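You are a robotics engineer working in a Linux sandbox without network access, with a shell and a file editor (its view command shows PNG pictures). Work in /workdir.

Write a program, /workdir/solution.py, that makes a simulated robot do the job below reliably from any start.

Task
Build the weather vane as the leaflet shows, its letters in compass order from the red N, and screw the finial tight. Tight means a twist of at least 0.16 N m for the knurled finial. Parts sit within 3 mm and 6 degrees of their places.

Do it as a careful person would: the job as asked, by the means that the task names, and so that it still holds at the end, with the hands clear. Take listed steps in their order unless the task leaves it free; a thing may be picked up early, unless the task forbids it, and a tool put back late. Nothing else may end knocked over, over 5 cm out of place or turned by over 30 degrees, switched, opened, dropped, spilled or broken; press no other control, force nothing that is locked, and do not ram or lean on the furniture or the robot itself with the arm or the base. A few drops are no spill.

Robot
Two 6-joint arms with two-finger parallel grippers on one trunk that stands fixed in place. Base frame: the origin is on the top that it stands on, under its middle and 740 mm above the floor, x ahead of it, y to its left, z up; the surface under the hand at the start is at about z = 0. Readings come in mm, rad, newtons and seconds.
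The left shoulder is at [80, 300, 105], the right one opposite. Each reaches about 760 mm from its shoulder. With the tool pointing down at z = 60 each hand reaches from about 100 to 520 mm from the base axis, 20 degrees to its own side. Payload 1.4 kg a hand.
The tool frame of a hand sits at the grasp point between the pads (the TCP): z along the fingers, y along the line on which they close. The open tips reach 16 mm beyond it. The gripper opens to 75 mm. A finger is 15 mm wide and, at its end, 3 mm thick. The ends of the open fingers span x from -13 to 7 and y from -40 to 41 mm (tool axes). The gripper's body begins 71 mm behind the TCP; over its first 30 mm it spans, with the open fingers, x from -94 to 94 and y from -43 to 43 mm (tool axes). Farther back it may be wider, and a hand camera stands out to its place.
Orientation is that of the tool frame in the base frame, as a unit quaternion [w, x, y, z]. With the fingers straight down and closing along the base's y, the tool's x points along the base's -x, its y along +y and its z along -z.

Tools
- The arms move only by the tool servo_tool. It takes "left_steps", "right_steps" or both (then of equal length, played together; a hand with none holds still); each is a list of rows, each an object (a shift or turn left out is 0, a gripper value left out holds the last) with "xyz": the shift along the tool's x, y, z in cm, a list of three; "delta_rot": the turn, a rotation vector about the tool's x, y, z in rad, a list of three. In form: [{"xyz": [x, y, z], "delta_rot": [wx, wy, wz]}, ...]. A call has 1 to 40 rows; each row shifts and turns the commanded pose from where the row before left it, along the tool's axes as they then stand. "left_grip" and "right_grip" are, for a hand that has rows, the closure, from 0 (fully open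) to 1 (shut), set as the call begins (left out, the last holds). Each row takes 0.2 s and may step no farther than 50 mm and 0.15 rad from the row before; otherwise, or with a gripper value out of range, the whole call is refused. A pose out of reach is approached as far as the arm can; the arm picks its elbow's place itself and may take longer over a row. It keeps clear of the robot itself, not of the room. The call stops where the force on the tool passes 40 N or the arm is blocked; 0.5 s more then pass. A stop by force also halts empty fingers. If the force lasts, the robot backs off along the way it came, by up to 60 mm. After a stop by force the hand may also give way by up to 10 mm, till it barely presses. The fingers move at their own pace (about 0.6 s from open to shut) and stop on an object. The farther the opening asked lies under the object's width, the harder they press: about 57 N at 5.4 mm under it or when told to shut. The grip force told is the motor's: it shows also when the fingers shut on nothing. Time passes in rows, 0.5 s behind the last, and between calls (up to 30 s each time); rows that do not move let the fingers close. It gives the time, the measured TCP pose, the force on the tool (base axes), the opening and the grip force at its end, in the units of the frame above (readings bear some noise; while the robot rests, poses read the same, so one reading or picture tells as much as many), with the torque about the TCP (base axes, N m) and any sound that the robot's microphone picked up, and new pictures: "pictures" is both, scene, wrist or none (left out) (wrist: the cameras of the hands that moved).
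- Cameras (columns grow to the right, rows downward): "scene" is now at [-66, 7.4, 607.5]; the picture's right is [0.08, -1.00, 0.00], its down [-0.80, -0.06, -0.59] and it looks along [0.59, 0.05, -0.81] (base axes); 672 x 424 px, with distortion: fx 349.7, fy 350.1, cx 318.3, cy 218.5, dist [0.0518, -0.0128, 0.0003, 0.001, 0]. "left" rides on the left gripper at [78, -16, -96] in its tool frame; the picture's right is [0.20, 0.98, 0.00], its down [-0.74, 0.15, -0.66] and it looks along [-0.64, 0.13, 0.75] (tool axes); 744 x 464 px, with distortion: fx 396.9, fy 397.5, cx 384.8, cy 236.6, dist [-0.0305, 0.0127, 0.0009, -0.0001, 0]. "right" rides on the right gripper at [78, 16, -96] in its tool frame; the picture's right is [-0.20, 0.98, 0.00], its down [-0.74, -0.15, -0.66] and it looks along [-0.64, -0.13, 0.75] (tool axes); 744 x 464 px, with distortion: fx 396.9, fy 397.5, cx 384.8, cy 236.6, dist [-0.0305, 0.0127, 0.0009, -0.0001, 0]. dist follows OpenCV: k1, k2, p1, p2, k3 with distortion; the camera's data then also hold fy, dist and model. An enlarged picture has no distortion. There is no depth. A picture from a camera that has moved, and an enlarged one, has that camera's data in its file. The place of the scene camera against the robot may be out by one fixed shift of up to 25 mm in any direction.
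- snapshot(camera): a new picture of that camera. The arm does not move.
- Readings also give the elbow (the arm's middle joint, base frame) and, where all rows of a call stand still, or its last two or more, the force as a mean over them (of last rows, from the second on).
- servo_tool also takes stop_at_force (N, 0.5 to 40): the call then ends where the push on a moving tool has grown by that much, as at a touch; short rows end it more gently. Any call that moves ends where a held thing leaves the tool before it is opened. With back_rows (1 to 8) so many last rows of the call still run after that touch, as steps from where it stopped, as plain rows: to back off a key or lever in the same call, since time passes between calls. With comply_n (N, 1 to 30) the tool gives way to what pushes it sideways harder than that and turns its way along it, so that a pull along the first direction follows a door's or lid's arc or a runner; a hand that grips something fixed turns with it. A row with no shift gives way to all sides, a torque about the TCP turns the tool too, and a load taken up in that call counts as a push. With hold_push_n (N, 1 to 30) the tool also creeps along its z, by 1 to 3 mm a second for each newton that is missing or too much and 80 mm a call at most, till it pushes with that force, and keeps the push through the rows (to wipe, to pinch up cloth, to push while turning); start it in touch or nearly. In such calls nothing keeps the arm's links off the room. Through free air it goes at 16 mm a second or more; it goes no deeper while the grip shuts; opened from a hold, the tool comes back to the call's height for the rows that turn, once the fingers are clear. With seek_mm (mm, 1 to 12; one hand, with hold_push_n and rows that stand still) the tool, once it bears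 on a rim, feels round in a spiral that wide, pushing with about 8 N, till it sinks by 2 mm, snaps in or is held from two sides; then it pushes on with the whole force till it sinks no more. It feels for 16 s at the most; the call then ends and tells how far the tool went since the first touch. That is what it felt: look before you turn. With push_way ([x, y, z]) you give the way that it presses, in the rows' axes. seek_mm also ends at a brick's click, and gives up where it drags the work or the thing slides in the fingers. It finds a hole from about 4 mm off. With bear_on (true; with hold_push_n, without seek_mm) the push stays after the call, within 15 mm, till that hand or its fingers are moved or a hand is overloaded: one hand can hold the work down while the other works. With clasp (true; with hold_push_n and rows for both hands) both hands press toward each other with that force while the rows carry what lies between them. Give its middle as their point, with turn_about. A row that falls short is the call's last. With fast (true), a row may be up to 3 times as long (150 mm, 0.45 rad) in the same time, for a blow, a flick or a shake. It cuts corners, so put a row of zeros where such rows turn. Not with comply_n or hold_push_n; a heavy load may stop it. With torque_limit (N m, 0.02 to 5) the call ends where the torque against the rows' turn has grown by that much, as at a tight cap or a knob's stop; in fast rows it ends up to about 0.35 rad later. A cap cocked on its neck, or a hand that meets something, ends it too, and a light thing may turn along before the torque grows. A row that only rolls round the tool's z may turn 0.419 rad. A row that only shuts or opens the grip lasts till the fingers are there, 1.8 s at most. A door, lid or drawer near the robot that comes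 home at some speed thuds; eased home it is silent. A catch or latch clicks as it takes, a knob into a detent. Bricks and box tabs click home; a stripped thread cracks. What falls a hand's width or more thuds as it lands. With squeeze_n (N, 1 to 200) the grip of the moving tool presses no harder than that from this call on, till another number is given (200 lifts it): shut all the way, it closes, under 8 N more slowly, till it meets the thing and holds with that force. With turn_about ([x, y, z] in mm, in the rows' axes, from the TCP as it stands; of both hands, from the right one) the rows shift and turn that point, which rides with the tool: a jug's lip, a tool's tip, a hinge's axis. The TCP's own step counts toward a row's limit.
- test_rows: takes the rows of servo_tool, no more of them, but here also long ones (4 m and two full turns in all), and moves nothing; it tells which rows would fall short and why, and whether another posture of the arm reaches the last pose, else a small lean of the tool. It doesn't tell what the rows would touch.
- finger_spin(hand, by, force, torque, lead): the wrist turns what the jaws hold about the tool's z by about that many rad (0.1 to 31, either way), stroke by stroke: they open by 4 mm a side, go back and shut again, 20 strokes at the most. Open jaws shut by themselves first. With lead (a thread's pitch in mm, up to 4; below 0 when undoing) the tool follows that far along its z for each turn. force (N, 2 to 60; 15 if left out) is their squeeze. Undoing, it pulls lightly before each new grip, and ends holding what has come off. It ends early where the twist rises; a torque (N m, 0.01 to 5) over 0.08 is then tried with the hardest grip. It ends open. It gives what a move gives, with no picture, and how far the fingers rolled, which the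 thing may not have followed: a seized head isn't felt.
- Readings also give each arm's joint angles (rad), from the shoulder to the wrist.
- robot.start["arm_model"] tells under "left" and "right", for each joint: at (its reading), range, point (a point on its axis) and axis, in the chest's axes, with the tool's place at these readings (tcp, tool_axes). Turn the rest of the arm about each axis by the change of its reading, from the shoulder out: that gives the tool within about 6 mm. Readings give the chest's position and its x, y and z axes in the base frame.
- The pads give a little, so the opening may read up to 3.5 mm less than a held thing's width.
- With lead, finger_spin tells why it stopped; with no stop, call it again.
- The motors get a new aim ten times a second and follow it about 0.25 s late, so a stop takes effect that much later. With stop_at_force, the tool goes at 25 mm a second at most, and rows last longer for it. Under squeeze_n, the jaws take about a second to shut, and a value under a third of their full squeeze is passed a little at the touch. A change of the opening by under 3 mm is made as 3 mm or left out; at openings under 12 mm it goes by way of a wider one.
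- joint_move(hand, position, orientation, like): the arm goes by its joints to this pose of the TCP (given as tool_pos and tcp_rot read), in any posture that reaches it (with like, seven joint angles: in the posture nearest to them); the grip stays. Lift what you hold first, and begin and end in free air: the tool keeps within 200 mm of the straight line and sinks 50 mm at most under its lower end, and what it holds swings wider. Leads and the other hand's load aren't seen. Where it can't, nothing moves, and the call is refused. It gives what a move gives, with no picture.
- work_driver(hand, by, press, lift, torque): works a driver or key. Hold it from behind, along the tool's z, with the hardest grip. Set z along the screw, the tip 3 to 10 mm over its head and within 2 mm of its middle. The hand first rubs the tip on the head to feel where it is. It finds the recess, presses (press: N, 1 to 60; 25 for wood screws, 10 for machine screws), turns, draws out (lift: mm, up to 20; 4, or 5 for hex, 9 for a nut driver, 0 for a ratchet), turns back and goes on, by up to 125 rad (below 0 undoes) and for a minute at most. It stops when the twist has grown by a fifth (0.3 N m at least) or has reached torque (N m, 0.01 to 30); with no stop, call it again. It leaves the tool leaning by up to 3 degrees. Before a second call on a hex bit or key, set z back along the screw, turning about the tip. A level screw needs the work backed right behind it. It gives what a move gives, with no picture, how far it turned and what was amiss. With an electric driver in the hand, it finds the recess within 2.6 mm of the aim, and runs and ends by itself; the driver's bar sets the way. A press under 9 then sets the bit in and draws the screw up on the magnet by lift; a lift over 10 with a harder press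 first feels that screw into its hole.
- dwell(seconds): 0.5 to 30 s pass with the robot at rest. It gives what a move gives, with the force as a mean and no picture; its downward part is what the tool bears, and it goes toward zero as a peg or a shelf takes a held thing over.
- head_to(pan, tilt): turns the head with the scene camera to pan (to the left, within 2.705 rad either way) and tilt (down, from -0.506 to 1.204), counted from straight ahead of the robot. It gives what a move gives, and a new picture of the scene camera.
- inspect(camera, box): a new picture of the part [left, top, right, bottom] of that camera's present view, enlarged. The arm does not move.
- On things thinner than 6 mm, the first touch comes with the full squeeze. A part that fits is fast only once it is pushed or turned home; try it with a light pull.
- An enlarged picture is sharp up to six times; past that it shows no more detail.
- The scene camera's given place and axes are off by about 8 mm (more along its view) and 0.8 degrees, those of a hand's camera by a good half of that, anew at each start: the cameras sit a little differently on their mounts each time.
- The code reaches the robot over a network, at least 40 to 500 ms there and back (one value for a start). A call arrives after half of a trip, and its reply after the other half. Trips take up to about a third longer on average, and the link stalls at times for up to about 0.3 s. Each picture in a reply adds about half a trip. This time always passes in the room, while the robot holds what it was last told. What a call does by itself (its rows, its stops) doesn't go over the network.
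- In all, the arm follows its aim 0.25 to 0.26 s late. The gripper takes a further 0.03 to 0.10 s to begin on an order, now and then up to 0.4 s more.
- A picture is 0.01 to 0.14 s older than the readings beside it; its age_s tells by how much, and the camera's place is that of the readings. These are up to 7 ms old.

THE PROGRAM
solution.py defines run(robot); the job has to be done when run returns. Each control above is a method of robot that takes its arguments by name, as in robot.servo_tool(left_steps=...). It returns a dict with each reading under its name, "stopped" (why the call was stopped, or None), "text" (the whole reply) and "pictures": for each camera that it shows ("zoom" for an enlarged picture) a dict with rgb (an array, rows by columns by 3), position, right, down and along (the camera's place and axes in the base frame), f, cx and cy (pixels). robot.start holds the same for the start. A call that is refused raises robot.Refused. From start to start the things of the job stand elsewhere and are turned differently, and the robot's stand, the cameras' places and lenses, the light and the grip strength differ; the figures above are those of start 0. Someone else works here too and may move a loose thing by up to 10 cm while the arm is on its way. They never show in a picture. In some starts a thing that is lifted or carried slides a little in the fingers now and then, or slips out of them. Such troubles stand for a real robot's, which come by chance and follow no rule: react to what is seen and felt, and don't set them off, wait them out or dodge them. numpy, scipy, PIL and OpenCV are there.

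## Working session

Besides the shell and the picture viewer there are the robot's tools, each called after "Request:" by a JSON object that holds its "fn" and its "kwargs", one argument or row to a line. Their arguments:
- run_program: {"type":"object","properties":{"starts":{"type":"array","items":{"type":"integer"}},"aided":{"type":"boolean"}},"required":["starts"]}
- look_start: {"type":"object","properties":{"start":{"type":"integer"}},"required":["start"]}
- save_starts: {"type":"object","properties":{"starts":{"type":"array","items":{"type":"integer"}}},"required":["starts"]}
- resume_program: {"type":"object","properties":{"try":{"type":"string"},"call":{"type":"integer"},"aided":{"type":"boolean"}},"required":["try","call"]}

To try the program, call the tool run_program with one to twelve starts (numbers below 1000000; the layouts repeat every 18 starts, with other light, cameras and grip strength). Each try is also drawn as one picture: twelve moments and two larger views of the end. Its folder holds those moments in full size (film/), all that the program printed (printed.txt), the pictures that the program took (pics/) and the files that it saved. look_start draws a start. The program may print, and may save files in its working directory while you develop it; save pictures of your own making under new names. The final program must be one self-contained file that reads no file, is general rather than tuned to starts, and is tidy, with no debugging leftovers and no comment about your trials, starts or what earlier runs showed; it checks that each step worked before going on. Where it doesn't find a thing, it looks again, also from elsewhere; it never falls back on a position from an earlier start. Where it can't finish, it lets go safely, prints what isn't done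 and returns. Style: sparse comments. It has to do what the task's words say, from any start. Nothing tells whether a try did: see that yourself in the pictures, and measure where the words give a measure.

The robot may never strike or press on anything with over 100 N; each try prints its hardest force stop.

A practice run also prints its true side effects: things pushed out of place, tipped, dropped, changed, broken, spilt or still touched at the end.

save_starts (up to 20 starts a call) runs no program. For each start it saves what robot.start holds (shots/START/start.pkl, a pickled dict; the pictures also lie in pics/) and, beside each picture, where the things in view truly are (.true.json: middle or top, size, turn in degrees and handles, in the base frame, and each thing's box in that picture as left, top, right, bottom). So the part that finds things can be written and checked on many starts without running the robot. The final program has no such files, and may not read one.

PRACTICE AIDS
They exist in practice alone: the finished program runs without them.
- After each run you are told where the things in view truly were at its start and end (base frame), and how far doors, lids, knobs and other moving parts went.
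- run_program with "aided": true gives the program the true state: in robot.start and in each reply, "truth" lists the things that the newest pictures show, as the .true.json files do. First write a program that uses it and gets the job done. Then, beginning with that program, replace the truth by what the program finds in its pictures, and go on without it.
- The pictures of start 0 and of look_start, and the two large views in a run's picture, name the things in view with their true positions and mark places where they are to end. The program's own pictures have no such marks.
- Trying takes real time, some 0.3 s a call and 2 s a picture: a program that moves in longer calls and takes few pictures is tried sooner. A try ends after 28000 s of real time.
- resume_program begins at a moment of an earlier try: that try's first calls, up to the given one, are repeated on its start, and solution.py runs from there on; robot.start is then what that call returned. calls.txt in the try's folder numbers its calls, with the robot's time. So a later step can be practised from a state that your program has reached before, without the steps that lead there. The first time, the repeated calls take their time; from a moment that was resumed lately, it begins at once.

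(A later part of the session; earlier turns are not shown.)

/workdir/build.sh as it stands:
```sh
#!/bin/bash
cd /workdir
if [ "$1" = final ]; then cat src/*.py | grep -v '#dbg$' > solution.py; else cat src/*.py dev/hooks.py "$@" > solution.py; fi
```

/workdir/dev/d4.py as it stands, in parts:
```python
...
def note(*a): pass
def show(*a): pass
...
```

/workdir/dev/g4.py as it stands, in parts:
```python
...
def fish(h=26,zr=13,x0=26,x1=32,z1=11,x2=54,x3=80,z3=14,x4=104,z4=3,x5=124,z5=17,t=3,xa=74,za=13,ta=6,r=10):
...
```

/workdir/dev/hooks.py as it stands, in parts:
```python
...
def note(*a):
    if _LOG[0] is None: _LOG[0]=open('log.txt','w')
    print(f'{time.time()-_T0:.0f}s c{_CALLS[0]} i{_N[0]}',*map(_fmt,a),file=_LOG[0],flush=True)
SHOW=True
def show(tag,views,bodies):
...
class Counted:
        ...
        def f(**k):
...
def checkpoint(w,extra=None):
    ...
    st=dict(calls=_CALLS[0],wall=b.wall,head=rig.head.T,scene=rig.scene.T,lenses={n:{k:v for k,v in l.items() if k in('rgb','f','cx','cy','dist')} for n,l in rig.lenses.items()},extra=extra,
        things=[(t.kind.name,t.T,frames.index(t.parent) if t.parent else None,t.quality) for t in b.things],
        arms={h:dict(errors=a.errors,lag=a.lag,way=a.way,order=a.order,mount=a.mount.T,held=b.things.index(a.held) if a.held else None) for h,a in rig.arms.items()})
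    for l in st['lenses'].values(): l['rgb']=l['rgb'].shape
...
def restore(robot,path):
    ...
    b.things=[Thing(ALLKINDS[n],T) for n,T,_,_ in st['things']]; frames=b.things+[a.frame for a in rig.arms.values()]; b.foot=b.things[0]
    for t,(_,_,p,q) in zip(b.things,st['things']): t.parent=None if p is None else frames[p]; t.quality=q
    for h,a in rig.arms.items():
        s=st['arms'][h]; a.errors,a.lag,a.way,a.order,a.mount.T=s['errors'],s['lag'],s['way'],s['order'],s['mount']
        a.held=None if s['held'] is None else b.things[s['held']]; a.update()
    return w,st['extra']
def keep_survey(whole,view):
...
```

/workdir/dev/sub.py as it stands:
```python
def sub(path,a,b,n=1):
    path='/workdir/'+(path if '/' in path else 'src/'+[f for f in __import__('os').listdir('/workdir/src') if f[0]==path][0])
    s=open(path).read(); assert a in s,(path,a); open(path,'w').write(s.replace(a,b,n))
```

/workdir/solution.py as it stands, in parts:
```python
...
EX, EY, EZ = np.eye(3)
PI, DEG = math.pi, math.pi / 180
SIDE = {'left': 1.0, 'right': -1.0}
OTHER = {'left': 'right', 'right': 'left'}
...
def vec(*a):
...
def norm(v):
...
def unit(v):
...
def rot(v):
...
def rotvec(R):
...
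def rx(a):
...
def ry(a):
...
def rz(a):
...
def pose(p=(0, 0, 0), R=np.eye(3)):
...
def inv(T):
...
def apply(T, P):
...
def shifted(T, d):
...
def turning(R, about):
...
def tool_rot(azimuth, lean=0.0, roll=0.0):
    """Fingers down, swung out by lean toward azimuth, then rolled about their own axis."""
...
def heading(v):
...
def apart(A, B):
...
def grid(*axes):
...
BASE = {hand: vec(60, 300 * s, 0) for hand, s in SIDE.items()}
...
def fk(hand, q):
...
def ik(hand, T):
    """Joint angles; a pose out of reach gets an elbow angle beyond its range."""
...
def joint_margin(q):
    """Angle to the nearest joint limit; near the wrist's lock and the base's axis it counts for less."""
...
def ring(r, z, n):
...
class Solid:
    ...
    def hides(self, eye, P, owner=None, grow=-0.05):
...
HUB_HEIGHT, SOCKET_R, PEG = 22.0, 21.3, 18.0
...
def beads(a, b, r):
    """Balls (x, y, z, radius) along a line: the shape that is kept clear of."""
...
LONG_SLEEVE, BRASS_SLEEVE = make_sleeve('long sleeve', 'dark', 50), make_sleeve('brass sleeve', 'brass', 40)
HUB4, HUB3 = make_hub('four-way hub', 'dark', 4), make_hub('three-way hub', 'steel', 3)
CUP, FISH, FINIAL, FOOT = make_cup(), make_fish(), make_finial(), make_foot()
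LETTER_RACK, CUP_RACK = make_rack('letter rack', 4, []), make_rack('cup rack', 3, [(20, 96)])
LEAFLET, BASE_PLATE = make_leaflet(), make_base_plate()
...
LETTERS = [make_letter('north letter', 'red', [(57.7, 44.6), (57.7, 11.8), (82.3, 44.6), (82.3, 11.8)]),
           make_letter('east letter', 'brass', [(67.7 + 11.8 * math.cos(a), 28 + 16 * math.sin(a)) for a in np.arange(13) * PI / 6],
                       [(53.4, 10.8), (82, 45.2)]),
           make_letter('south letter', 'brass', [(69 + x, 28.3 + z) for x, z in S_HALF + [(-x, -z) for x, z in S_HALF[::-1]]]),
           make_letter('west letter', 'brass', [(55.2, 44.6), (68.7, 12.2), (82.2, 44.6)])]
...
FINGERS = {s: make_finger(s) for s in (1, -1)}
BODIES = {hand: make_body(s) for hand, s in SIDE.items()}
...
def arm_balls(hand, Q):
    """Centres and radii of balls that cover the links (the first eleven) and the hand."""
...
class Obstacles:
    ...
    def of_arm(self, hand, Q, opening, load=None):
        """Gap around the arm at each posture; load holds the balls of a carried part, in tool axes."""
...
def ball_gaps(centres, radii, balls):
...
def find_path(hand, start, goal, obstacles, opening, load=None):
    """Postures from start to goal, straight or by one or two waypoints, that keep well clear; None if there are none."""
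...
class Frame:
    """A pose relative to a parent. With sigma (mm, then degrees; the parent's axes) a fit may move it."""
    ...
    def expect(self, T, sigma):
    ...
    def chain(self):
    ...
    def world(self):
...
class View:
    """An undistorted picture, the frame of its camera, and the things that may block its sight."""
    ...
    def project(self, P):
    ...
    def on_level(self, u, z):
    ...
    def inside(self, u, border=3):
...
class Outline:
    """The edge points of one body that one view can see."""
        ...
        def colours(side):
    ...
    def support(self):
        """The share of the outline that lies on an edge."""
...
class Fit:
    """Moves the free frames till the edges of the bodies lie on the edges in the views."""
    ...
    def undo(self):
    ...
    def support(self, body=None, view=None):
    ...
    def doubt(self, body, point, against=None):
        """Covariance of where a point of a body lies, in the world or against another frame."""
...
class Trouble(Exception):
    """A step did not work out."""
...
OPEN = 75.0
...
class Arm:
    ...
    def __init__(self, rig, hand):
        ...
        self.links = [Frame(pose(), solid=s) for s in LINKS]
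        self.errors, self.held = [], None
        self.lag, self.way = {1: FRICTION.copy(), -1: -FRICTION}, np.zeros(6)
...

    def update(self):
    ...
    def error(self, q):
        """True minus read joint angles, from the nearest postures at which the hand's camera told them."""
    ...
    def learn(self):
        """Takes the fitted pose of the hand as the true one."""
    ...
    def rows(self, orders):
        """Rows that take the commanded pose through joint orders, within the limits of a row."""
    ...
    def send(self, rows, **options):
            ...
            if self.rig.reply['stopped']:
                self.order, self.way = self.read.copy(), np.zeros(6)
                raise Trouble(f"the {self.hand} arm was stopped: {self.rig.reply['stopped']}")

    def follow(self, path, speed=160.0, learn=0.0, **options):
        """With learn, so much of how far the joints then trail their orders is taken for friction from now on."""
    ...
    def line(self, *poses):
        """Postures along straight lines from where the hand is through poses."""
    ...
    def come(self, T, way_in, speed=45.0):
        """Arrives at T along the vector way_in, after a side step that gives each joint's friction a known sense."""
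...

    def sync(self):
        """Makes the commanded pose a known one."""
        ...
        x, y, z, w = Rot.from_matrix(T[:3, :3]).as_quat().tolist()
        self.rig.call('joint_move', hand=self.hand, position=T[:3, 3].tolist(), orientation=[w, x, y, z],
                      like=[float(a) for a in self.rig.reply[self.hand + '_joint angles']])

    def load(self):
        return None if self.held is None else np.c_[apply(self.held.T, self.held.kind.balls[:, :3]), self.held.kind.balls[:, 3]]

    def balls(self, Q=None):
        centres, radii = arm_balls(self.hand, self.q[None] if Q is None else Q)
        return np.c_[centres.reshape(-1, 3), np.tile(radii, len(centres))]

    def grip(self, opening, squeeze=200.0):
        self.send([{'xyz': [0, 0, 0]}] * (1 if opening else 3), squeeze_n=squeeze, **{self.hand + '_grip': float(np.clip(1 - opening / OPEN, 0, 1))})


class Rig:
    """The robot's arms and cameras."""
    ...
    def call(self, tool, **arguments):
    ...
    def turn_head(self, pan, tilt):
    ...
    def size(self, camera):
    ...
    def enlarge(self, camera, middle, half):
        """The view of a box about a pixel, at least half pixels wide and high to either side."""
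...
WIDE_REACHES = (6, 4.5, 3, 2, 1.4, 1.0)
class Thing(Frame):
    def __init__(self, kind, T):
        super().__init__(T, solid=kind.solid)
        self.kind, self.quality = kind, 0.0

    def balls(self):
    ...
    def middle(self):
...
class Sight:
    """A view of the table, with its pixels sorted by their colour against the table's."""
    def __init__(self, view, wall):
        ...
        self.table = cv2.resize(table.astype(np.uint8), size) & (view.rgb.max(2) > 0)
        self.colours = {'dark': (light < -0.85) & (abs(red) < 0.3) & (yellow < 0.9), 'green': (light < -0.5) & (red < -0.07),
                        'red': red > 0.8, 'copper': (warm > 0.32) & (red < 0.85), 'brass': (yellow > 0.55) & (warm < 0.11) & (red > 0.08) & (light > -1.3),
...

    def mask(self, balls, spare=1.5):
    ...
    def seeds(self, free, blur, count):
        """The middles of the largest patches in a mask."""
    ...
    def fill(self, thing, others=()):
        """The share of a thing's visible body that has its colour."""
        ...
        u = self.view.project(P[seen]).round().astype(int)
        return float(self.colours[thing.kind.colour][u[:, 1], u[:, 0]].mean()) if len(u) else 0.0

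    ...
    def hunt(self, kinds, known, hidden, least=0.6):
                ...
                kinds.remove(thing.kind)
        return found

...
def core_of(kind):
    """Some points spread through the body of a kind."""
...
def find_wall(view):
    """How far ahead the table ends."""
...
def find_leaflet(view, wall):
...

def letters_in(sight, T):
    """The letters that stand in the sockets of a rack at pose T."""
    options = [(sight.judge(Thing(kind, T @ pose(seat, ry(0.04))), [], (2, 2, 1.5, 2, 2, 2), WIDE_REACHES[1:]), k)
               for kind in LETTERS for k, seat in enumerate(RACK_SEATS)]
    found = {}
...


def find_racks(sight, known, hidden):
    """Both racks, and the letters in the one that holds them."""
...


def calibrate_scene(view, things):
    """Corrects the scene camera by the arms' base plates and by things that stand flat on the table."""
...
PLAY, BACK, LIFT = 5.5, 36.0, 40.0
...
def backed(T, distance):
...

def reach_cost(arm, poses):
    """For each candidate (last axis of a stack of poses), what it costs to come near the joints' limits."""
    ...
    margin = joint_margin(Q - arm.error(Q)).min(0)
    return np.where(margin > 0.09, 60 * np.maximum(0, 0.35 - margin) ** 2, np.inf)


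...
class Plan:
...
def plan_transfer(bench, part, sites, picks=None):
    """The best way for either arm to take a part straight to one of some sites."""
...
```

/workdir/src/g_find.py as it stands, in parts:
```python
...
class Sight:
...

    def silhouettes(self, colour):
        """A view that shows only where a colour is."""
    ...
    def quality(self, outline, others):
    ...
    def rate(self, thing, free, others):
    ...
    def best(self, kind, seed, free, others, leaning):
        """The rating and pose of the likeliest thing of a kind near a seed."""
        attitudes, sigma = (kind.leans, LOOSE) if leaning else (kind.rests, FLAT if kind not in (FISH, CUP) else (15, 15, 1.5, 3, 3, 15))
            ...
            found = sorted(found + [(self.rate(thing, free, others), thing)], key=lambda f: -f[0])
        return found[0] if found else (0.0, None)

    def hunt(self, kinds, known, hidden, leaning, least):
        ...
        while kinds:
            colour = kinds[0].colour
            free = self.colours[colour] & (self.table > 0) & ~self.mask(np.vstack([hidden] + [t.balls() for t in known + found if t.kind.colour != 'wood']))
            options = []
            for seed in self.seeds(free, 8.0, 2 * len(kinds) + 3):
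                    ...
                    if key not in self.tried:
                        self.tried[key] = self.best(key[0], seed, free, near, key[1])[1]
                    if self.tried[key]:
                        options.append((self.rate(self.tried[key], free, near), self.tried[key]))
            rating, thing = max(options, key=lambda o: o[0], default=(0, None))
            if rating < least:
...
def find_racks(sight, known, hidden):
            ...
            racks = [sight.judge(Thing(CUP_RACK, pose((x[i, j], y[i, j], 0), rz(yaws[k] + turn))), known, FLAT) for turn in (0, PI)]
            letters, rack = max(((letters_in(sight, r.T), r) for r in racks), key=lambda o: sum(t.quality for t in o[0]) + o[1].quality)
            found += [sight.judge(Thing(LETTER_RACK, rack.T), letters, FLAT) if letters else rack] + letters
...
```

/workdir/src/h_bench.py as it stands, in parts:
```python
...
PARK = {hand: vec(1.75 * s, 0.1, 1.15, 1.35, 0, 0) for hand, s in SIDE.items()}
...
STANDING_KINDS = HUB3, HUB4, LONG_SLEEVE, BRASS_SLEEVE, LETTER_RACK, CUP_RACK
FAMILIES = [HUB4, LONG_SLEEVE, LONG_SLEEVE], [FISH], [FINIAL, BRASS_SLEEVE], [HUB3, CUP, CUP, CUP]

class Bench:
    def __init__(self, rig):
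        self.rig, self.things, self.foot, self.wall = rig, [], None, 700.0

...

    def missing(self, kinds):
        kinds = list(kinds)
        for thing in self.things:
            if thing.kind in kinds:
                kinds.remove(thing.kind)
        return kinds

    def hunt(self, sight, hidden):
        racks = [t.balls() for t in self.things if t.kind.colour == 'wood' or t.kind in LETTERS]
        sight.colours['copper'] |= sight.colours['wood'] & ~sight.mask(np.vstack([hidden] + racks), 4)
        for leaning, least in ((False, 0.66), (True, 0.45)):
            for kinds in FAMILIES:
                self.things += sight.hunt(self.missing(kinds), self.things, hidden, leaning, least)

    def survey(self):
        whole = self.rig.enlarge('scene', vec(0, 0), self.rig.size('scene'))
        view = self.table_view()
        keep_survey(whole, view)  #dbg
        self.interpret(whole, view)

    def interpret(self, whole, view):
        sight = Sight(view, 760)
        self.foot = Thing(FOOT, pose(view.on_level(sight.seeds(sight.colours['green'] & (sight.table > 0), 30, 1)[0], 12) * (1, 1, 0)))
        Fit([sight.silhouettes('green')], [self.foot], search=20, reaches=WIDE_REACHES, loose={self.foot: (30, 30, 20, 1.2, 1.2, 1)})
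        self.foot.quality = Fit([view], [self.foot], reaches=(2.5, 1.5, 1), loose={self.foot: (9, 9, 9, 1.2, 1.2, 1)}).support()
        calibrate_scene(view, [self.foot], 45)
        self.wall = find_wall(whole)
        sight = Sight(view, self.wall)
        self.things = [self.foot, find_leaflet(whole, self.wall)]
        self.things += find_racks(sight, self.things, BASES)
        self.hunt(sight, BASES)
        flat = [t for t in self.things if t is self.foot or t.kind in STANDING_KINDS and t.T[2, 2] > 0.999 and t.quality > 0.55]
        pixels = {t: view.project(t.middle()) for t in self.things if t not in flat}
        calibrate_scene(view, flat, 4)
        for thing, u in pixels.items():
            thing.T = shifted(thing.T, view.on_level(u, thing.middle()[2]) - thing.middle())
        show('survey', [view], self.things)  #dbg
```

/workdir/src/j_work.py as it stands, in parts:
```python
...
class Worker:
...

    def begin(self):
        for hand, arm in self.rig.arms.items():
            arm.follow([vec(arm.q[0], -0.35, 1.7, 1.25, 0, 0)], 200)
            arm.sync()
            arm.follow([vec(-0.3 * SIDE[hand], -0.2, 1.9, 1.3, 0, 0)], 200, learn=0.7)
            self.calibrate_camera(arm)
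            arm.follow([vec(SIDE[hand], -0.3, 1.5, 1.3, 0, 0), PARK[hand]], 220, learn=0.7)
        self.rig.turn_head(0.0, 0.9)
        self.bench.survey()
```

```bash
cd /workdir && git status 2>/dev/null; rm src/j_work.py && cat > src/j_look.py <<'EOF'


# ---------------------------------------------------------------- moving about and looking

NEW_POSE, NEAR_POSE, AT_REST = (6, 6, 6, 3, 3, 3), (2, 2, 2, 0.8, 0.8, 0.8), (1.4, 1.4, 1.4, 0.5, 0.5, 0.5)


class Observer:
    def __init__(self, rig, bench):
        self.rig, self.bench, self.arms = rig, bench, rig.arms

    def travel(self, arm, goal, opening=None, clear=True):
        """Takes an arm to a posture; the other arm is parked first if it is in the way."""
        bench, width, load = self.bench, opening or arm.opening, arm.load()
        shared, alone = (bench.obstacles(arm, alone=a).of_arm(arm.hand, goal[None], width, load)[0] for a in (False, True))
        if alone < -2 or joint_margin(goal - arm.error(goal)) < 0.01:
            raise Trouble(f'the {arm.hand} arm has no room where it has to go')
        path = find_path(arm.hand, arm.q, goal, bench.obstacles(arm), width, load) if shared >= min(alone, 15) else None
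        if path is None and clear:
            self.park(self.arms[OTHER[arm.hand]], False)
            return self.travel(arm, goal, opening, False)
        if path is None:
            raise Trouble(f'the {arm.hand} arm finds no free way')
        arm.follow(path[1:], 170, learn=0.5, **arm.jaws(opening))

    def park(self, arm, clear=True):
        if norm(arm.q - PARK[arm.hand]) > 0.15:
            self.travel(arm, PARK[arm.hand], clear=clear)

    def calibrate_camera(self, arm):
        """Finds where a hand's camera sits against its fingers."""
        pairs = []
        for opening in (25, OPEN):
            arm.grip(opening)
            tips = [(x, y * (opening / 2 + 8), z) for x in (-25, 7) for y in (-1, 1) for z in (-20, 16)]
            view = self.rig.look(arm.hand, apply(arm.frame.T, tips), 10)
            view.blockers = []
            pairs += [(view, Frame(finger.T, arm.frame, solid=finger.solid)) for finger in arm.fingers]
        fit = Fit([], [], search=10, pairs=pairs, loose={arm.mount: (4, 4, 4, 0.4, 0.4, 0.4)})
        note('mount', arm.hand, fit.support(), arm.mount.T[:3, 3])  #dbg

    def locate(self, arm):
        """Finds a hand's true pose from the known things that its camera sees; gives the view and those things."""
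        view = self.rig.enlarge(arm.hand, vec(0, 0), self.rig.size(arm.hand))
        eye, start = view.frame.world(), arm.frame.T
        near = [t for t in self.bench.things if t.kind is not LEAFLET and all(t is not a.held for a in self.arms.values())
                and view.inside(view.project(t.middle()), -60) and norm(t.middle() - eye[:3, 3]) < 600]
        best = 0, start, []
        for roll in (0, -3.5, 3.5) if near else ():
            arm.frame.T = turning(rot(eye[:3, 2] * roll * DEG), start[:3, 3]) @ start
            arm.frame.expect(start, NEW_POSE)
            fit = Fit([view], near, search=32, reaches=(7, 5, 3.5, 2.5, 1.8), most=110, others=[arm.held] * bool(arm.held))
            sure = [t for t in near if fit.support(t) > 0.5]
            if sum(map(fit.seen, sure)) > 150 and (len(sure) > 1 or apart(start, arm.frame.T)[0] < 9):
                best = max(best, (fit.support(), arm.frame.T, sure), key=lambda b: b[0])
            if best[0] > 0.6:
                break
        note('locate', arm.hand, best[0], len(near), len(best[2]), vec(*apart(start, best[1])) / (1, DEG))  #dbg
        arm.frame.T = best[1] if best[0] > 0.4 else start
        show('locate', [view], near)  #dbg
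        if best[0] > 0.4:
            arm.learn()
        arm.update()
        return view, best[2] if best[0] > 0.4 else []

    def views_of(self, arms, P, spare):
        return [self.rig.look(camera, P, spare) for camera in ['scene'] + [arm.hand for arm in arms]]

    def measure(self, arms, views, bodies, loose, search=3.0, context=()):
        """Fits bodies and hands to views from the scene camera and the cameras of some arms, the working one first."""
        pairs = list(context) + [(view, body) for view in views for body in bodies]
        pairs += [(view, finger) for view in views for finger in arms[0].fingers if view.frame is not arms[0].mount]
        others = [t for t in self.bench.things if t not in bodies and norm(t.middle() - bodies[0].middle()) < t.solid.radius + 130]
        loose = {**{arm.frame: AT_REST for arm in arms}, arms[0].frame: NEAR_POSE, **loose}
        fit = Fit([], bodies, search, (3.5, 2.5, 1.6, 1.0, 0.7) if search > 4 else (2.0, 1.3, 0.9, 0.7), 240, pairs, others, loose)
        note('measure', [(b.kind.name[:6], [f'{fit.support(b, v):.2f}/{fit.seen(b, v):.0f}' for v in views]) for b in bodies],  #dbg
             [np.r_[f.T[:3, 3] - T[:3, 3], apart(f.T, T)[1] / DEG] for f, T in fit.before.items()])  #dbg
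        show('measure', views, bodies + arms[0].fingers)  #dbg
        return fit

    def posts(self, arm, target, distances, rises):
        """Postures, the present one first, from which a hand's camera would face a point; the camera's poses; their costs."""
        distance, azimuth, rise = grid(distances, np.arange(-1.6, 1.61, 0.2) + heading(target - BASE[arm.hand]), vec(*rises) * DEG)
        R = tool_rot(azimuth, 62 * DEG - rise)
        sight = (rz(azimuth) @ ry(rise))[..., 0]
        Q = ik(arm.hand, pose(target - sight * distance[:, None] - R @ arm.mount.T[:3, 3], R))
        Q = np.vstack([arm.q, Q[joint_margin(Q) > 0.2]])
        eyes = fk(arm.hand, Q) @ arm.mount.T
        ray = target - eyes[:, :3, 3]
        fit = (unit(ray) * eyes[:, :3, 2]).sum(1) > 0.88
        fit &= self.bench.obstacles(arm, alone=True).of_arm(arm.hand, Q, arm.opening) > 24
        cost = np.linalg.norm(ray, axis=1) / 250 + 2 * (unit(ray) @ unit(target - self.rig.scene.world()[:3, 3])) ** 2
        return Q, eyes[:, :3, 3], np.where(fit, cost, np.inf)

    def hidden_share(self, eyes, P, blockers):
        """For each eye, the share of some points that is hidden by solids at their poses."""
        shares = np.zeros(len(eyes))
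        for k, eye in enumerate(eyes):
            shares[k] = np.any([solid.hides(apply(inv(T), eye), apply(inv(T), P), grow=1) for solid, T in blockers] + [0 * P[:, 0]], 0).mean()
        return shares

    def look_out(self, P, distances, part=None):
        """Takes a free hand to where its camera sees some points well; gives the arm and its view of the table."""
        options, target = [], P.mean(0)
        blockers = [(t.solid, t.world()) for t in self.bench.things if t is not part and norm(t.middle() - target) < t.solid.radius + 120]
        for arm in [a for a in self.arms.values() if a.held is None]:
            Q, eyes, cost = self.posts(arm, target, distances, (30, 42, 54, 66))
            live = np.argsort(cost)[:min(50, np.isfinite(cost).sum())]
            cost[live] += 5 * self.hidden_share(eyes[live], P, blockers)
            if part and part.kind is FISH:
                cost[live] += 4 - 4 * abs(unit(eyes[live] - target) @ part.T[:3, 1])
            options += [(cost[k], arm, Q[k]) for k in live]
        if not options:
            return None, None
        _, arm, q = min(options, key=lambda o: o[0])
        self.travel(arm, q, OPEN)
        return arm, Sight(self.locate(arm)[0], self.bench.wall)

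    def examine(self, part):
        """Looks at a loose part from close by and takes the pose that fits this and the scene camera's picture best."""
        bench, kind = self.bench, part.kind
        part.checked = True
        arm, close = self.look_out(apply(part.T, core_of(kind)[::3]), (180, 220, 270, 330), part)
        if arm is None:
            return
        others = [t for t in bench.things if t is not part and norm(t.middle() - part.middle()) < t.solid.radius + 160]
        sights, starts = [close, bench.sight][:2 - part.disturbed], [part.T]
        frees = [sight.free(kind.colour, others, BASES) for sight in sights]
        for sight, free in zip(sights, frees):
            around = free & sight.mask(np.r_[part.middle(), kind.solid.radius / 2 + 20][None])
            for seed in sight.seeds(around, 8.0, 1):
                starts += [t.T for leaning in (False, True) for _, t in sight.best(kind, seed, free, others, leaning)[:3]]
        found = []
        for T in starts:
            thing = Thing(kind, T)
            fit = Fit([s.view for s in sights], [thing], 14, WIDE_REACHES[1:], 200, others=others, loose={thing: (10, 10, 8, 10, 10, 10), arm.frame: AT_REST})
            ratings = []
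            for sight, free, outline in zip(sights, frees, fit.outlines):
                thing.quality = sight.quality(outline, others)
                ratings.append(sight.rate(thing, free, others))
            found.append((np.average(ratings, weights=(2, 1)[:len(sights)]), thing.T, arm.frame.T))
            fit.undo()
        part.quality, T, arm.frame.T = max(found, key=lambda f: f[0])
        note('examine', kind.name, [f[0] for f in found], vec(*apart(part.T, T)) / (1, DEG), T[:3, 3], T[2, :3])  #dbg
        part.T = T
        show('examine', [s.view for s in sights], [part])  #dbg
        if part.quality < 0.4:
            bench.things.remove(part)
            raise Trouble(f'the {kind.name} is not where it was seen')
        arm.learn()
        if kind is FISH:
            self.right_way_up(arm, part)

    def right_way_up(self, arm, fish):
        """The fish's eye is above its middle line."""
        view = self.rig.look(arm.hand, apply(fish.T, [(x, 0, z) for x in (-70, -20) for z in (-5, 31)]), 6)
        flipped = fish.T @ pose((0, 0, 26), rx(PI))
        patch = np.stack(grid(np.arange(-8, 8.1, 0.5), [0], np.arange(-5, 5.1, 0.5)), 1) + (-36, 0, 13)
        u = view.project(apply(fish.T, patch)).astype(np.float32)
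        light = cv2.remap(view.smooth[..., 0], u[:, :1], u[:, 1:], cv2.INTER_LINEAR)[:, 0]
        dark = light < 0.6 * np.median(light)
        note('eye', dark.sum(), patch[dark].mean(0) if dark.any() else '')  #dbg
        show('eye', [view], [fish])  #dbg
        if dark.sum() > 6 and patch[dark, 2].mean() < 12:
            fish.T = flipped

    def look_around(self, kinds):
        """Searches the table with the hands' cameras till a thing of one of these kinds is known."""
        bench = self.bench
        behind = bench.sight.view.on_level(bench.sight.view.project(apply(bench.foot.T, (0, 0, 100))), 0)
        for spot in [behind, bench.foot.T[:3, 3]] + [vec(x, y, 0) for x in (480, 230) for y in (0, 260, -260, 450, -450)]:
            if any(t.kind in kinds for t in bench.on(None)):
                return
            arm, sight = self.look_out(spot + ring(50, 5, 8), (280, 340, 400))
            if arm:
                known = list(bench.things)
                bench.hunt(sight, BASES)
                for thing in bench.things:
                    thing.disturbed |= thing not in known
                show('around', [sight.view], bench.things)  #dbg
EOF
cat > src/k_work.py <<'EOF'


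# ---------------------------------------------------------------- taking and fitting one part

IN_HAND, STANDING, LYING = (1.5, 0.6, 1.5, 2, 3, 2), (2, 2, 0.6, 0.5, 0.5, 4), (2.5, 2.5, 1.5, 4, 4, 4)
SQUEEZE = 30.0


class Worker(Observer):
    def approach(self, plan):
        """Brings the open fingers round a part."""
        arm, part, opening = plan.arm, plan.part, plan.width + 2 * PLAY

        def tool(back):
            return backed(part.world() @ plan.symmetry @ plan.grasp, back)

        self.travel(arm, ik(arm.hand, tool(BACK)), opening)
        whole, seen = self.locate(arm)
        context = [(whole, t) for t in seen if t is not part and t.parent is None]
        for attempt in range(5):
            bodies, loose = self.bench.mounted(part) if part.parent else ([part], {part: STANDING if part.T[2, 2] > 0.9999 else LYING})
            if not attempt:
                loose[arm.frame] = NEW_POSE
            views = self.views_of([arm], np.vstack([part.balls()[:, :3], apply(arm.frame.T, [(0, 0, 10)])]), 11 if attempt else 17)
            fit = self.measure([arm], views, bodies, loose, 3.0 if attempt else 9.0, () if attempt else context)
            if fit.support(part) < 0.42:
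                fit.undo()
                part.checked = False
                raise Trouble(f'the {part.kind.name} is not where it was')
            arm.learn()
            miss = (inv(tool(14)) @ arm.frame.T)[:3, 3]
            if attempt and norm(miss[:2]) < 0.9 + 0.4 * attempt:
                break
            Q = ik(arm.hand, np.array([tool(14), tool(0)]))
            if self.bench.obstacles(arm, [part]).of_arm(arm.hand, Q, opening).min() < -2 or joint_margin(Q - arm.error(Q)).min() < 0.02:
                raise Trouble(f'the {part.kind.name} lies otherwise than was thought')
            arm.come(tool(14), tool(0)[:3, 2] * 16)
        note('pick miss', miss)  #dbg
        arm.follow(arm.line(tool(0)), 40)

    def pick(self, plan):
        arm, part = plan.arm, plan.part
        self.approach(plan)
        off = (inv(part.world() @ plan.symmetry @ plan.grasp) @ arm.frame.T)[:3, 3]
        arm.grip(0, SQUEEZE)
        note('width', arm.opening, off)  #dbg
        part.checked = False
        if not -3.7 < arm.opening - plan.width < 3:
            arm.grip(plan.width + 2 * PLAY)
            raise Trouble(f'the fingers missed the {part.kind.name}')
        arm.take(part, inv(plan.grasp @ pose(off * (1, 0, 1))), plan.width)
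        arm.follow(arm.line(shifted(arm.frame.T, LIFT * EZ)), 45)
        self.find_in_hand([arm])

    def find_in_hand(self, arms):
        """Measures how a part sits in the fingers, also if it has slid or swung in them."""
        arm, part = arms[0], arms[0].held
        views, start, found = self.views_of(arms, part.balls()[:, :3], 22), part.T, []
        swings = [ry(a * DEG) for a in (0, 12, -12, 25, -25, 40, -40, 60, -60)]
        swings += [rot(start[:3, 0] * a * DEG) for a in (15, -15, 35, -35, 60, -60) if arm.width < 7]
        for R in swings:
            part.T = turning(R, vec(-2, 0, 10)) @ start
            fit = self.measure(arms, views, [part], {part: (3, 1, 3, 4, 6, 4)}, 10.0)
            found.append((fit.support(part), part.T, [a.frame.T for a in arms]))
            fit.undo()
            if found[-1][0] > 0.6:
                break
        support, part.T, frames = max(found, key=lambda f: f[0])
        if support < 0.42:
            part.T = start
            raise Trouble(f'the {part.kind.name} is not seen in the fingers')
        for a, a.frame.T in zip(arms, frames):
            a.learn()

    def post_watcher(self, plan):
        """Puts the idle arm where it is out of the way and its camera sees the place where a part engages."""
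        worker, arm, site = plan.arm, self.arms[OTHER[plan.arm.hand]], plan.site
        if arm.held:
            return []
        pick, hover = plan.part.world() @ plan.symmetry @ plan.grasp, site.goal(site.entry) @ plan.grasp
        mouth = apply(site.goal(site.entry), (0, 0, -PEG * (site.way == 'peg')))
        poses = [pick, shifted(pick, 90 * EZ), shifted(hover, 40 * EZ), site.goal(plan.height) @ plan.grasp]
        poses += [turning(rz(-a), mouth) @ hover for a in np.linspace(0, plan.turn or FIRST_STROKE, 5) if site.way == 'screw']
        work = ik(worker.hand, np.array(poses))
        work = np.vstack([work, np.linspace(work[1], work[2], 6)])
        Q, eyes, cost = self.posts(arm, mouth, (230, 280, 340, 400, 470), (8, 20, 32, 45))
        centres, radii = arm_balls(arm.hand, Q)
        room = ball_gaps(centres, radii, worker.balls(work)).min(1)
        lines = np.vstack([beads(P, self.rig.scene.world()[:3, 3], 22) for P in (mouth, pick[:3, 3])])
        cost += np.where(room > 30, 30 * np.exp(-abs(room) / 25), np.inf) + 3 * (ball_gaps(centres, radii, lines).min(1) < 0)
        cost += 2 * (unit(mouth - eyes) @ unit(mouth - (hover @ worker.mount.T)[:3, 3])) ** 2
        cost[0] -= 1.0
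        blockers = [(BODIES[worker.hand], hover)] + [(f, hover @ pose(s * plan.width / 2 * EY)) for s, f in FINGERS.items()]
        blockers += [(t.solid, t.world()) for t in self.bench.things if t.parent and t is not plan.part and site.way == 'peg' and t is not site.host]
        live = np.argsort(cost)[:min(60, np.isfinite(cost).sum())]
        cost[live] += 8 * self.hidden_share(eyes[live], mouth + np.vstack([ring(6, z, 4) for z in (-6, 1, 8, 16)]), blockers)
        if not len(live):
            self.park(arm)
            return []
        best = live[cost[live].argmin()]
        note('post', arm.hand, best, cost[best], room[best])  #dbg
        if best:
            self.travel(arm, Q[best])
            self.locate(arm)
        return [arm]

    def gauge(self, plan, arms, search=3.0, new=False):
        """Measures a held part against its site: how far its leading end is from the seat, and how it is turned."""
        part, site = plan.part, plan.site
        tip = vec(0, 0, -PEG * (site.way == 'peg'))
        views = self.views_of(arms, apply(part.world(), tip) + np.vstack([ring(20, z, 4) for z in (-30, 45)]), 8 + search)
        bodies, loose = self.bench.mounted(site.host)
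        loose.update({part: IN_HAND, arms[0].frame: NEW_POSE if new else NEAR_POSE})
        fit = self.measure(arms, views, [part] + bodies, loose, search)
        if fit.support(part) < 0.42 or fit.support(site.host) < 0.35:
            fit.undo()
            self.find_in_hand(arms)
            fit = self.measure(arms, views, [part] + bodies, loose, 12.0)
            if fit.support(site.host) < 0.3:
                fit.undo()
                raise Trouble(f'the {site.host.kind.name} is not where it was')
        for arm in arms:
            arm.learn()
        off = inv(site.goal()) @ part.world()
        note('off', apply(off, tip) - tip - site.entry * EZ, rotvec(off[:3, :3]) / DEG, np.sqrt(np.diag(fit.doubt(part, tip, site.host))))  #dbg
        return apply(off, tip) - tip, rotvec(off[:3, :3])

    def engage(self, plan, arms):
        """Lines a held part up over its site and lowers it till it is seen to have entered."""
        arm, part, site = plan.arm, plan.part, plan.site

        def tool(height):
            T = site.goal(height) @ inv(part.T)
            if reach_cost(arm, [T[None]], 0.01)[0] == np.inf:
                raise Trouble(f'the {part.kind.name} sits badly in the fingers')
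            return T

        self.travel(arm, ik(arm.hand, tool(site.entry + HOVER)))
        self.locate(arm)
        self.gauge(plan, arms, 9.0, True)
        for attempt in range(4):
            for k in range(7):
                arm.come(tool(site.entry + 3.5), -15 * EZ)
                at, turn = self.gauge(plan, arms)
                slack = 1 + 0.13 * k
                if norm(at[:2]) < 0.7 * slack and norm(turn[:2]) < 1.2 * DEG * slack and (site.way != 'peg' or abs(turn[2]) < 2.5 * DEG * slack):
                    break
            depth = 4.5 if site.way == 'screw' else 7.0
            arm.go_on(shifted(arm.frame.T, (site.entry - depth - at[2]) * EZ))
            at, turn = self.gauge(plan, arms, 6.0)
            if at[2] < site.entry - (0.6 if site.way == 'screw' else 3.0) and norm(at[:2]) < 2.0:
                return at[2]
            arm.follow(arm.line(shifted(arm.frame.T, 16 * EZ)), 50)
            self.gauge(plan, arms, 6.0)
        raise Trouble(f'the {part.kind.name} does not go in')

    def let_go(self, arm, host, T):
        part, width = arm.held, arm.width
        part.T, part.parent, arm.held = T, host, None
        arm.grip(width + 2 * PLAY)
        self.back_off(arm)

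    def back_off(self, arm):
        """Draws a hand out along its fingers, or upward where that is freer."""
        T, obstacles = arm.frame.T, self.bench.obstacles(arm)
        lines = [arm.line(shifted(backed(T, back), up * EZ)) for back, up in ((BACK, 0), (BACK, 12), (BACK / 2, 0), (BACK / 2, 25), (0, 30))]
        worth = [obstacles.of_arm(arm.hand, Q, arm.opening).clip(None, 6).mean() - 0.5 * k - 50 * (joint_margin(Q - arm.error(Q)).min() < 0)
                 for k, Q in enumerate(lines)]
        arm.follow(lines[int(np.argmax(worth))], 70)

    def place(self, plan, arms):
        arm, part, site = plan.arm, plan.part, plan.site
        height = self.engage(plan, arms)
        seat = site.seat
        if site.way == 'screw':
            self.twist(arm, FIRST_STROKE, 1.5)
            seat = pose(height * EZ) @ seat
        else:
            while height > plan.height + 1:
                goal = max(plan.height - 1.2, height - 50)
                if site.way == 'slide':
                    site.seat = pose(site.seat[:3, 3], rz(heading(part.world()[:3, 0]) - heading(site.host.world()[:3, 0])))
                arm.follow(arm.line(site.goal(goal) @ inv(part.T)), 40)
                height = min(self.gauge(plan, arms, 5.0)[0][2], goal + 1.2)
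            seat = site.seat
        self.let_go(arm, site.host, seat)
        part.checked = False
        self.check_seat(part, arms)

    def check_seat(self, part, arms):
        """Measures a part that was let go of on the vane; one that isn't there is forgotten."""
        views, seat = self.views_of(arms, part.balls()[:, :3], 20), part.T
        if part.kind in (HUB3, HUB4, FISH):
            self.bench.find_turn(part, views, PI if part.kind is FISH else part.kind.period / 2)
        bodies, loose = self.bench.mounted(part)
        loose[part] = (0.4, 0.4, 6, 2, 2, 4)
        fit = self.measure(arms, views, bodies, loose, 7.0)
        part.proud = part.T[2, 3] - seat[2, 3]
        note('seated', part.kind.name, fit.support(part), (inv(seat) @ part.T)[:3, 3], rotvec((inv(seat) @ part.T)[:3, :3]) / DEG)  #dbg
        if fit.support(part) < 0.4:
            raise Trouble(f'the {part.kind.name} is not seen on the vane')
        part.checked = True

    def lay(self, plan):
        """Puts a held part down on the table."""
        arm, part, site = plan.arm, plan.part, plan.site
        self.travel(arm, ik(arm.hand, site.goal(site.entry + HOVER) @ inv(part.T)))
        self.locate(arm)
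        self.find_in_hand([arm])
        arm.come(site.goal(0.3) @ inv(part.T), -25 * EZ)
        self.let_go(arm, None, site.seat)
        views = self.views_of([arm], part.balls()[:, :3], 20)
        part.disturbed = True
        part.checked = self.measure([arm], views, [part], {part: STANDING if part.T[2, 2] > 0.9999 else LYING}, 9.0).support(part) > 0.55
        arm.learn()

    def twist(self, arm, turn, sink=0.0, speed=90.0):
        """Swings a hand clockwise about the mast."""
        axis, T = self.bench.foot.T[:3, 3], arm.frame.T
        steps = np.linspace(0, 1, int(abs(turn) / 0.05) + 2)[1:]
        arm.follow(ik(arm.hand, np.array([shifted(turning(rz(-turn * t), axis) @ T, -sink * t * EZ) for t in steps])), speed)

    def sweep(self, hub, plan):
        """Turns a hub on the mast by leading it between open fingers."""
        arm = plan.arm
        self.approach(plan)
        slack = math.copysign(PLAY / norm((arm.frame.T - hub.world())[:2, 3]), plan.turn)
        start, hub.T = hub.T, hub.T @ pose(R=rz(plan.turn))
        self.twist(arm, -plan.turn - slack / 2, speed=55.0)
        self.back_off(arm)
        views = self.views_of([arm], np.vstack([t.balls()[:, :3] for t in [hub] + self.bench.on(hub)]), 25)
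        self.bench.find_turn(hub, views, 0.6)
        bodies, loose = self.bench.mounted(hub)
        self.measure([arm], views, bodies + self.bench.on(hub), loose)
        note('swept', plan.turn / DEG, rotvec((inv(start) @ hub.T)[:3, :3]) / DEG)  #dbg
EOF
cat > /tmp/ed.py <<'EOF'
exec(open('/workdir/dev/sub.py').read())
sub('i',"def reach_cost(arm, poses):","def reach_cost(arm, poses, least=0.09):")
sub('i',"np.where(margin > 0.09,","np.where(margin > least,")
# rig
sub('f','''                self.order, self.way = self.read.copy(), np.zeros(6)
                raise Trouble(f"the {self.hand} arm was stopped: {self.rig.reply['stopped']}")''','''                why = self.rig.reply['stopped']
                note('STOP', self.rig.reply['text'][:500])  #dbg
                self.order, self.way = self.read.copy(), np.zeros(6)
                self.sync()
                raise Trouble(f'the {self.hand} arm was stopped: {why}')''')
sub('f','''    def sync(self):''','''    def go_on(self, T):
        """Carries the last move on to T, with the joints' friction as it stands."""
        self.send(self.rows(self.order + np.linspace(0, 1, 4)[1:, None] * (ik(self.hand, T) - self.q)))

    def sync(self):''')
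sub('f','''        self.rig.call('joint_move', hand=self.hand, position=T[:3, 3].tolist(), orientation=[w, x, y, z],
                      like=[float(a) for a in self.rig.reply[self.hand + '_joint angles']])
''','''        try:
            self.rig.call('joint_move', hand=self.hand, position=T[:3, 3].tolist(), orientation=[w, x, y, z],
                          like=[float(a) for a in self.rig.reply[self.hand + '_joint angles']])
        except self.rig.robot.Refused:
            note('sync refused')  #dbg
            pass

    def take(self, part, T, width):
        part.T, part.parent, self.held, self.width = T, self.frame, part, width
''')
sub('f','''    def grip(self, opening, squeeze=200.0):
        self.send([{'xyz': [0, 0, 0]}] * (1 if opening else 3), squeeze_n=squeeze, **{self.hand + '_grip': float(np.clip(1 - opening / OPEN, 0, 1))})
''','''    def jaws(self, opening, squeeze=200.0):
        return {} if opening is None else {self.hand + '_grip': float(np.clip(1 - opening / OPEN, 0, 1)), 'squeeze_n': squeeze}

    def grip(self, opening, squeeze=200.0):
        self.send([{'xyz': [0, 0, 0]}] * (1 if opening else 3), **self.jaws(opening, squeeze))
''')
sub('f',"self.errors, self.held = [], None","self.errors, self.held, self.width = [], None, 0.0")
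# find
sub('g',"        self.kind, self.quality = kind, 0.0","        self.kind, self.quality, self.proud = kind, 0.0, 0.0\n        self.checked = self.disturbed = False")
sub('g',"        return found[0] if found else (0.0, None)","        return found")
sub('g','"""The rating and pose of the likeliest thing of a kind near a seed."""','"""Ratings and poses for a thing of a kind near a seed, the likeliest first."""')
sub('g','''            colour = kinds[0].colour
            free = self.colours[colour] & (self.table > 0) & ~self.mask(np.vstack([hidden] + [t.balls() for t in known + found if t.kind.colour != 'wood']))
''','''            free = self.free(kinds[0].colour, known + found, hidden)
''')
sub('g','''                        self.tried[key] = self.best(key[0], seed, free, near, key[1])[1]
                    if self.tried[key]:
                        options.append((self.rate(self.tried[key], free, near), self.tried[key]))
''','''                        self.tried[key] = self.best(key[0], seed, free, near, key[1])[:1]
                    options += [(self.rate(thing, free, near), thing) for _, thing in self.tried[key]]
''')
sub('g','''    def silhouettes(self, colour):''','''    def free(self, colour, known, hidden):
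        """Where a colour shows that known things don't explain; from some sides copper looks like wood."""
        def masked(things, spare):
            return self.mask(np.vstack([hidden] + [t.balls() for t in things]), spare)

        paint = self.colours[colour] | (self.colours['wood'] & ~masked(known, 4) if colour == 'copper' else False)
        return paint & (self.table > 0) & ~masked([t for t in known if t.kind.colour != 'wood'], 1.5)

    def silhouettes(self, colour):''')
sub('g','''        self.colours = {''','''        for frame, _ in view.blockers:
            for C in [apply(inv(T) @ frame.world(), piece.points) for piece in frame.solid.pieces]:
                if C[:, 2].min() > 5:
                    cv2.fillConvexPoly(self.table, cv2.convexHull(view.pixels(C).astype(np.int32)), 0)
        self.colours = {''')
sub('g',"        return float(self.colours[thing.kind.colour][u[:, 1], u[:, 0]].mean()) if len(u) else 0.0",
"        colours = [thing.kind.colour] + ['wood'] * (thing.kind is FISH)\n        return float(np.any([self.colours[c][u[:, 1], u[:, 0]] for c in colours], 0).mean()) if len(u) else 0.0")
sub('g',"def letters_in(sight, T):","def letters_in(sight, T, kinds):")
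sub('g',"for kind in LETTERS for k, seat","for kind in kinds for k, seat")
sub('g',"def find_racks(sight, known, hidden):","def find_racks(sight, known, hidden, kinds):")
sub('g',"letters_in(sight, r.T), r)","letters_in(sight, r.T, kinds), r)")
s=open('src/h_bench.py').read()
a=s.index("    def missing(self")
s=s[:a]+'''    def missing(self, kinds):
        kinds = list(kinds)
        for thing in self.things:
            if thing.kind in kinds:
                kinds.remove(thing.kind)
        return kinds

    def hunt(self, sight, hidden):
        for leaning, least in ((False, 0.66), (True, 0.45)):
            for kinds in FAMILIES:
                self.things += sight.hunt(self.missing(kinds), self.things, hidden, leaning, least)

    def find_foot(self, sight):
        view, foot = sight.view, self.foot
        for seed in sight.seeds(sight.colours['green'] & (sight.table > 0) & ~sight.mask(self.leaflet_balls()), 30, 1):
            foot.T = pose(view.on_level(seed, 12) * (1, 1, 0))
            Fit([sight.silhouettes('green')], [foot], search=25, reaches=WIDE_REACHES, loose={foot: (30, 30, 20, 1.2, 1.2, 1)})
            foot.quality = Fit([view], [foot], reaches=(2.5, 1.5, 1), loose={foot: (9, 9, 9, 1.2, 1.2, 1)}).support()

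    def leaflet_balls(self):
        return np.vstack([BASES] + [t.balls() for t in self.things if t.kind is LEAFLET])

    def survey(self):
        whole = self.rig.enlarge('scene', vec(0, 0), self.rig.size('scene'))
        view = self.table_view()
        keep_survey(whole, view)  #dbg
        self.interpret(whole, view)

    def interpret(self, whole, view):
        """Finds everything on the table, and corrects the scene camera by it."""
        self.things = [self.foot]
        self.find_foot(Sight(view, 760))
        calibrate_scene(view, [self.foot], 45)
        self.wall = find_wall(whole)
        self.sight = Sight(view, self.wall)
        self.things.append(find_leaflet(whole, self.wall))
        self.things += find_racks(self.sight, self.things, BASES, LETTERS)
        self.hunt(self.sight, BASES)
        flat = [t for t in self.things if t is self.foot or t.kind in STANDING_KINDS and t.T[2, 2] > 0.999 and t.quality > 0.55]
        pixels = {t: view.project(t.middle()) for t in self.things if t not in flat}
        calibrate_scene(view, flat, 4)
        for thing, u in pixels.items():
            thing.T = shifted(thing.T, view.on_level(u, thing.middle()[2]) - thing.middle())
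        for thing in flat:
            thing.T = pose(thing.T[:3, 3] * (1, 1, 0), rz(heading(thing.T[:3, 0])))
        for thing in self.things:
            thing.checked = thing in flat or thing.kind in LETTERS
        show('survey', [view], self.things)  #dbg

    def review(self):
        """Checks what is known against new pictures, forgets what has gone, and hunts for what is missing."""
        view, foot = self.table_view(), self.foot
        self.sight = sight = Sight(view, self.wall)
        if sight.fill(foot, self.things[1:]) < 0.8 or Fit([view], [foot], reaches=(2, 1.2), others=self.things, loose={foot: SHIFTING}).support() < 0.5:
            self.find_foot(sight)
            foot.T = pose(view.on_level(view.project(foot.T[:3, 3]), 0))
            Fit([view], [foot], reaches=(3, 2, 1.2), others=self.things, loose={foot: SHIFTING})
        close = self.rig.look('scene', apply(foot.T, np.vstack([ring(110, z, 8) for z in (80, 260)])), 10)
        for part in self.on(foot):
            if part.kind in (HUB3, HUB4, FISH):
                self.find_turn(part, [close], PI)
        for thing in [t for t in self.things[2:] if t.parent is None or isinstance(t.parent, Thing) and not t.checked]:
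            others = [t for t in self.things if t is not thing and norm(t.middle() - thing.middle()) < 400]
            fit = Fit([close if thing.parent else view], [thing], 4, (2.5, 1.8, 1.2), 200, others=others, loose={thing: (2, 2, 0.5, 1, 1, 2)})
            shown = fit.seen() > 0.35 * fit.outlines[0].whole
            note('review', thing.kind.name, fit.support(), shown, sight.fill(thing, others))  #dbg
            if shown and (fit.support() < 0.42 or not thing.parent and sight.fill(thing, others) < 0.25):
                self.things.remove(thing)
            elif thing.parent:
                thing.checked = True
            elif shown:
                thing.disturbed = False
            fit.undo()
        if sum(t.kind.colour == 'wood' for t in self.things) < 2:
            self.things = [t for t in self.things if t.kind.colour != 'wood']
            self.things += find_racks(sight, self.things, BASES, self.missing(LETTERS))
        for rack in [t for t in self.things if t.kind is LETTER_RACK]:
            self.things += letters_in(sight, rack.T, self.missing(LETTERS))
        self.hunt(sight, BASES)
        show('review', [view], self.things)  #dbg

    def mounted(self, part):
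        """A part of the vane with what bears it, and how far a fit may move each of them."""
        bodies = part.chain()
        for ring_part in bodies[-2:-1]:
            if ring_part.kind is not FINIAL:
                ring_part.T = pose(SEATS[self.on(self.foot).index(ring_part)] * EZ, rz(heading(ring_part.T[:3, 0])))
        return bodies, {body: SHIFTING if body is self.foot else SEATED for body in bodies}

    def find_turn(self, part, views, span):
        """Finds how a part, with what it carries, is turned on the mast."""
        start, bodies, scores = part.T, [part] + self.on(part), []
        others = [t for t in self.things if t.parent and t not in bodies] + [self.foot]
        turns_tried = np.arange(-span, span + 0.01, 0.045)
        reds = [(view, np.log(view.smooth[..., 0] + 8) - np.log(view.smooth[..., 1] + 8) > 0.8) for view in views]
        for turn in turns_tried:
            part.T = start @ pose(R=rz(turn))
            outlines = [Outline(view, body, others, 90, body is part) for view in views for body in bodies]
            score = sum(o.scores(max(1, round(0.9 / np.median(o.mm))), 2).max() for o in outlines if len(o.P) > 3)
            score /= sum(o.weight.sum() for o in outlines) + 30
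            for (view, red), letter in [(r, b) for r in reds for b in bodies if b.kind.colour == 'red']:
                u = np.clip(view.project(letter.balls()[:, :3]), 0, view.size - 1).astype(int)
                score += 0.1 * red[u[:, 1], u[:, 0]].mean()
            scores.append(score * (1 - 0.04 * abs(turn)))
        part.T = start @ pose(R=rz(turns_tried[np.argmax(scores)]))
        note('turn', part.kind.name, turns_tried[np.argmax(scores)] / DEG, max(scores), np.median(scores))  #dbg
'''
s=s.replace("self.rig, self.things, self.foot, self.wall = rig, [], None, 700.0","self.rig, self.things, self.foot, self.wall, self.sight = rig, [], Thing(FOOT, pose()), 700.0, None")
s=s.replace("FAMILIES = [HUB4, LONG_SLEEVE, LONG_SLEEVE], [FISH], [FINIAL, BRASS_SLEEVE], [HUB3, CUP, CUP, CUP]",
"FAMILIES = [HUB4, LONG_SLEEVE, LONG_SLEEVE], [FISH], [FINIAL, BRASS_SLEEVE, *LETTERS[1:]], LETTERS[:1], [HUB3, CUP, CUP, CUP]\nSHIFTING, SEATED = (1.5, 1.5, 0.01, 0.01, 0.01, 0.01), (0.3, 0.3, 0.5, 1.2, 1.2, 4)")
open('src/h_bench.py','w').write(s)
s=open('src/l_build.py').read()
s+='''
    def begin(self):
        """Calibrates the hands' cameras, parks the arms and surveys the table."""
        for hand, arm in self.arms.items():
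            arm.follow([vec(arm.q[0], -0.35, 1.7, 1.25, 0, 0)], 200)
            arm.sync()
            arm.follow([vec(-0.3 * SIDE[hand], -0.2, 1.9, 1.3, 0, 0)], 200, learn=0.7)
            self.calibrate_camera(arm)
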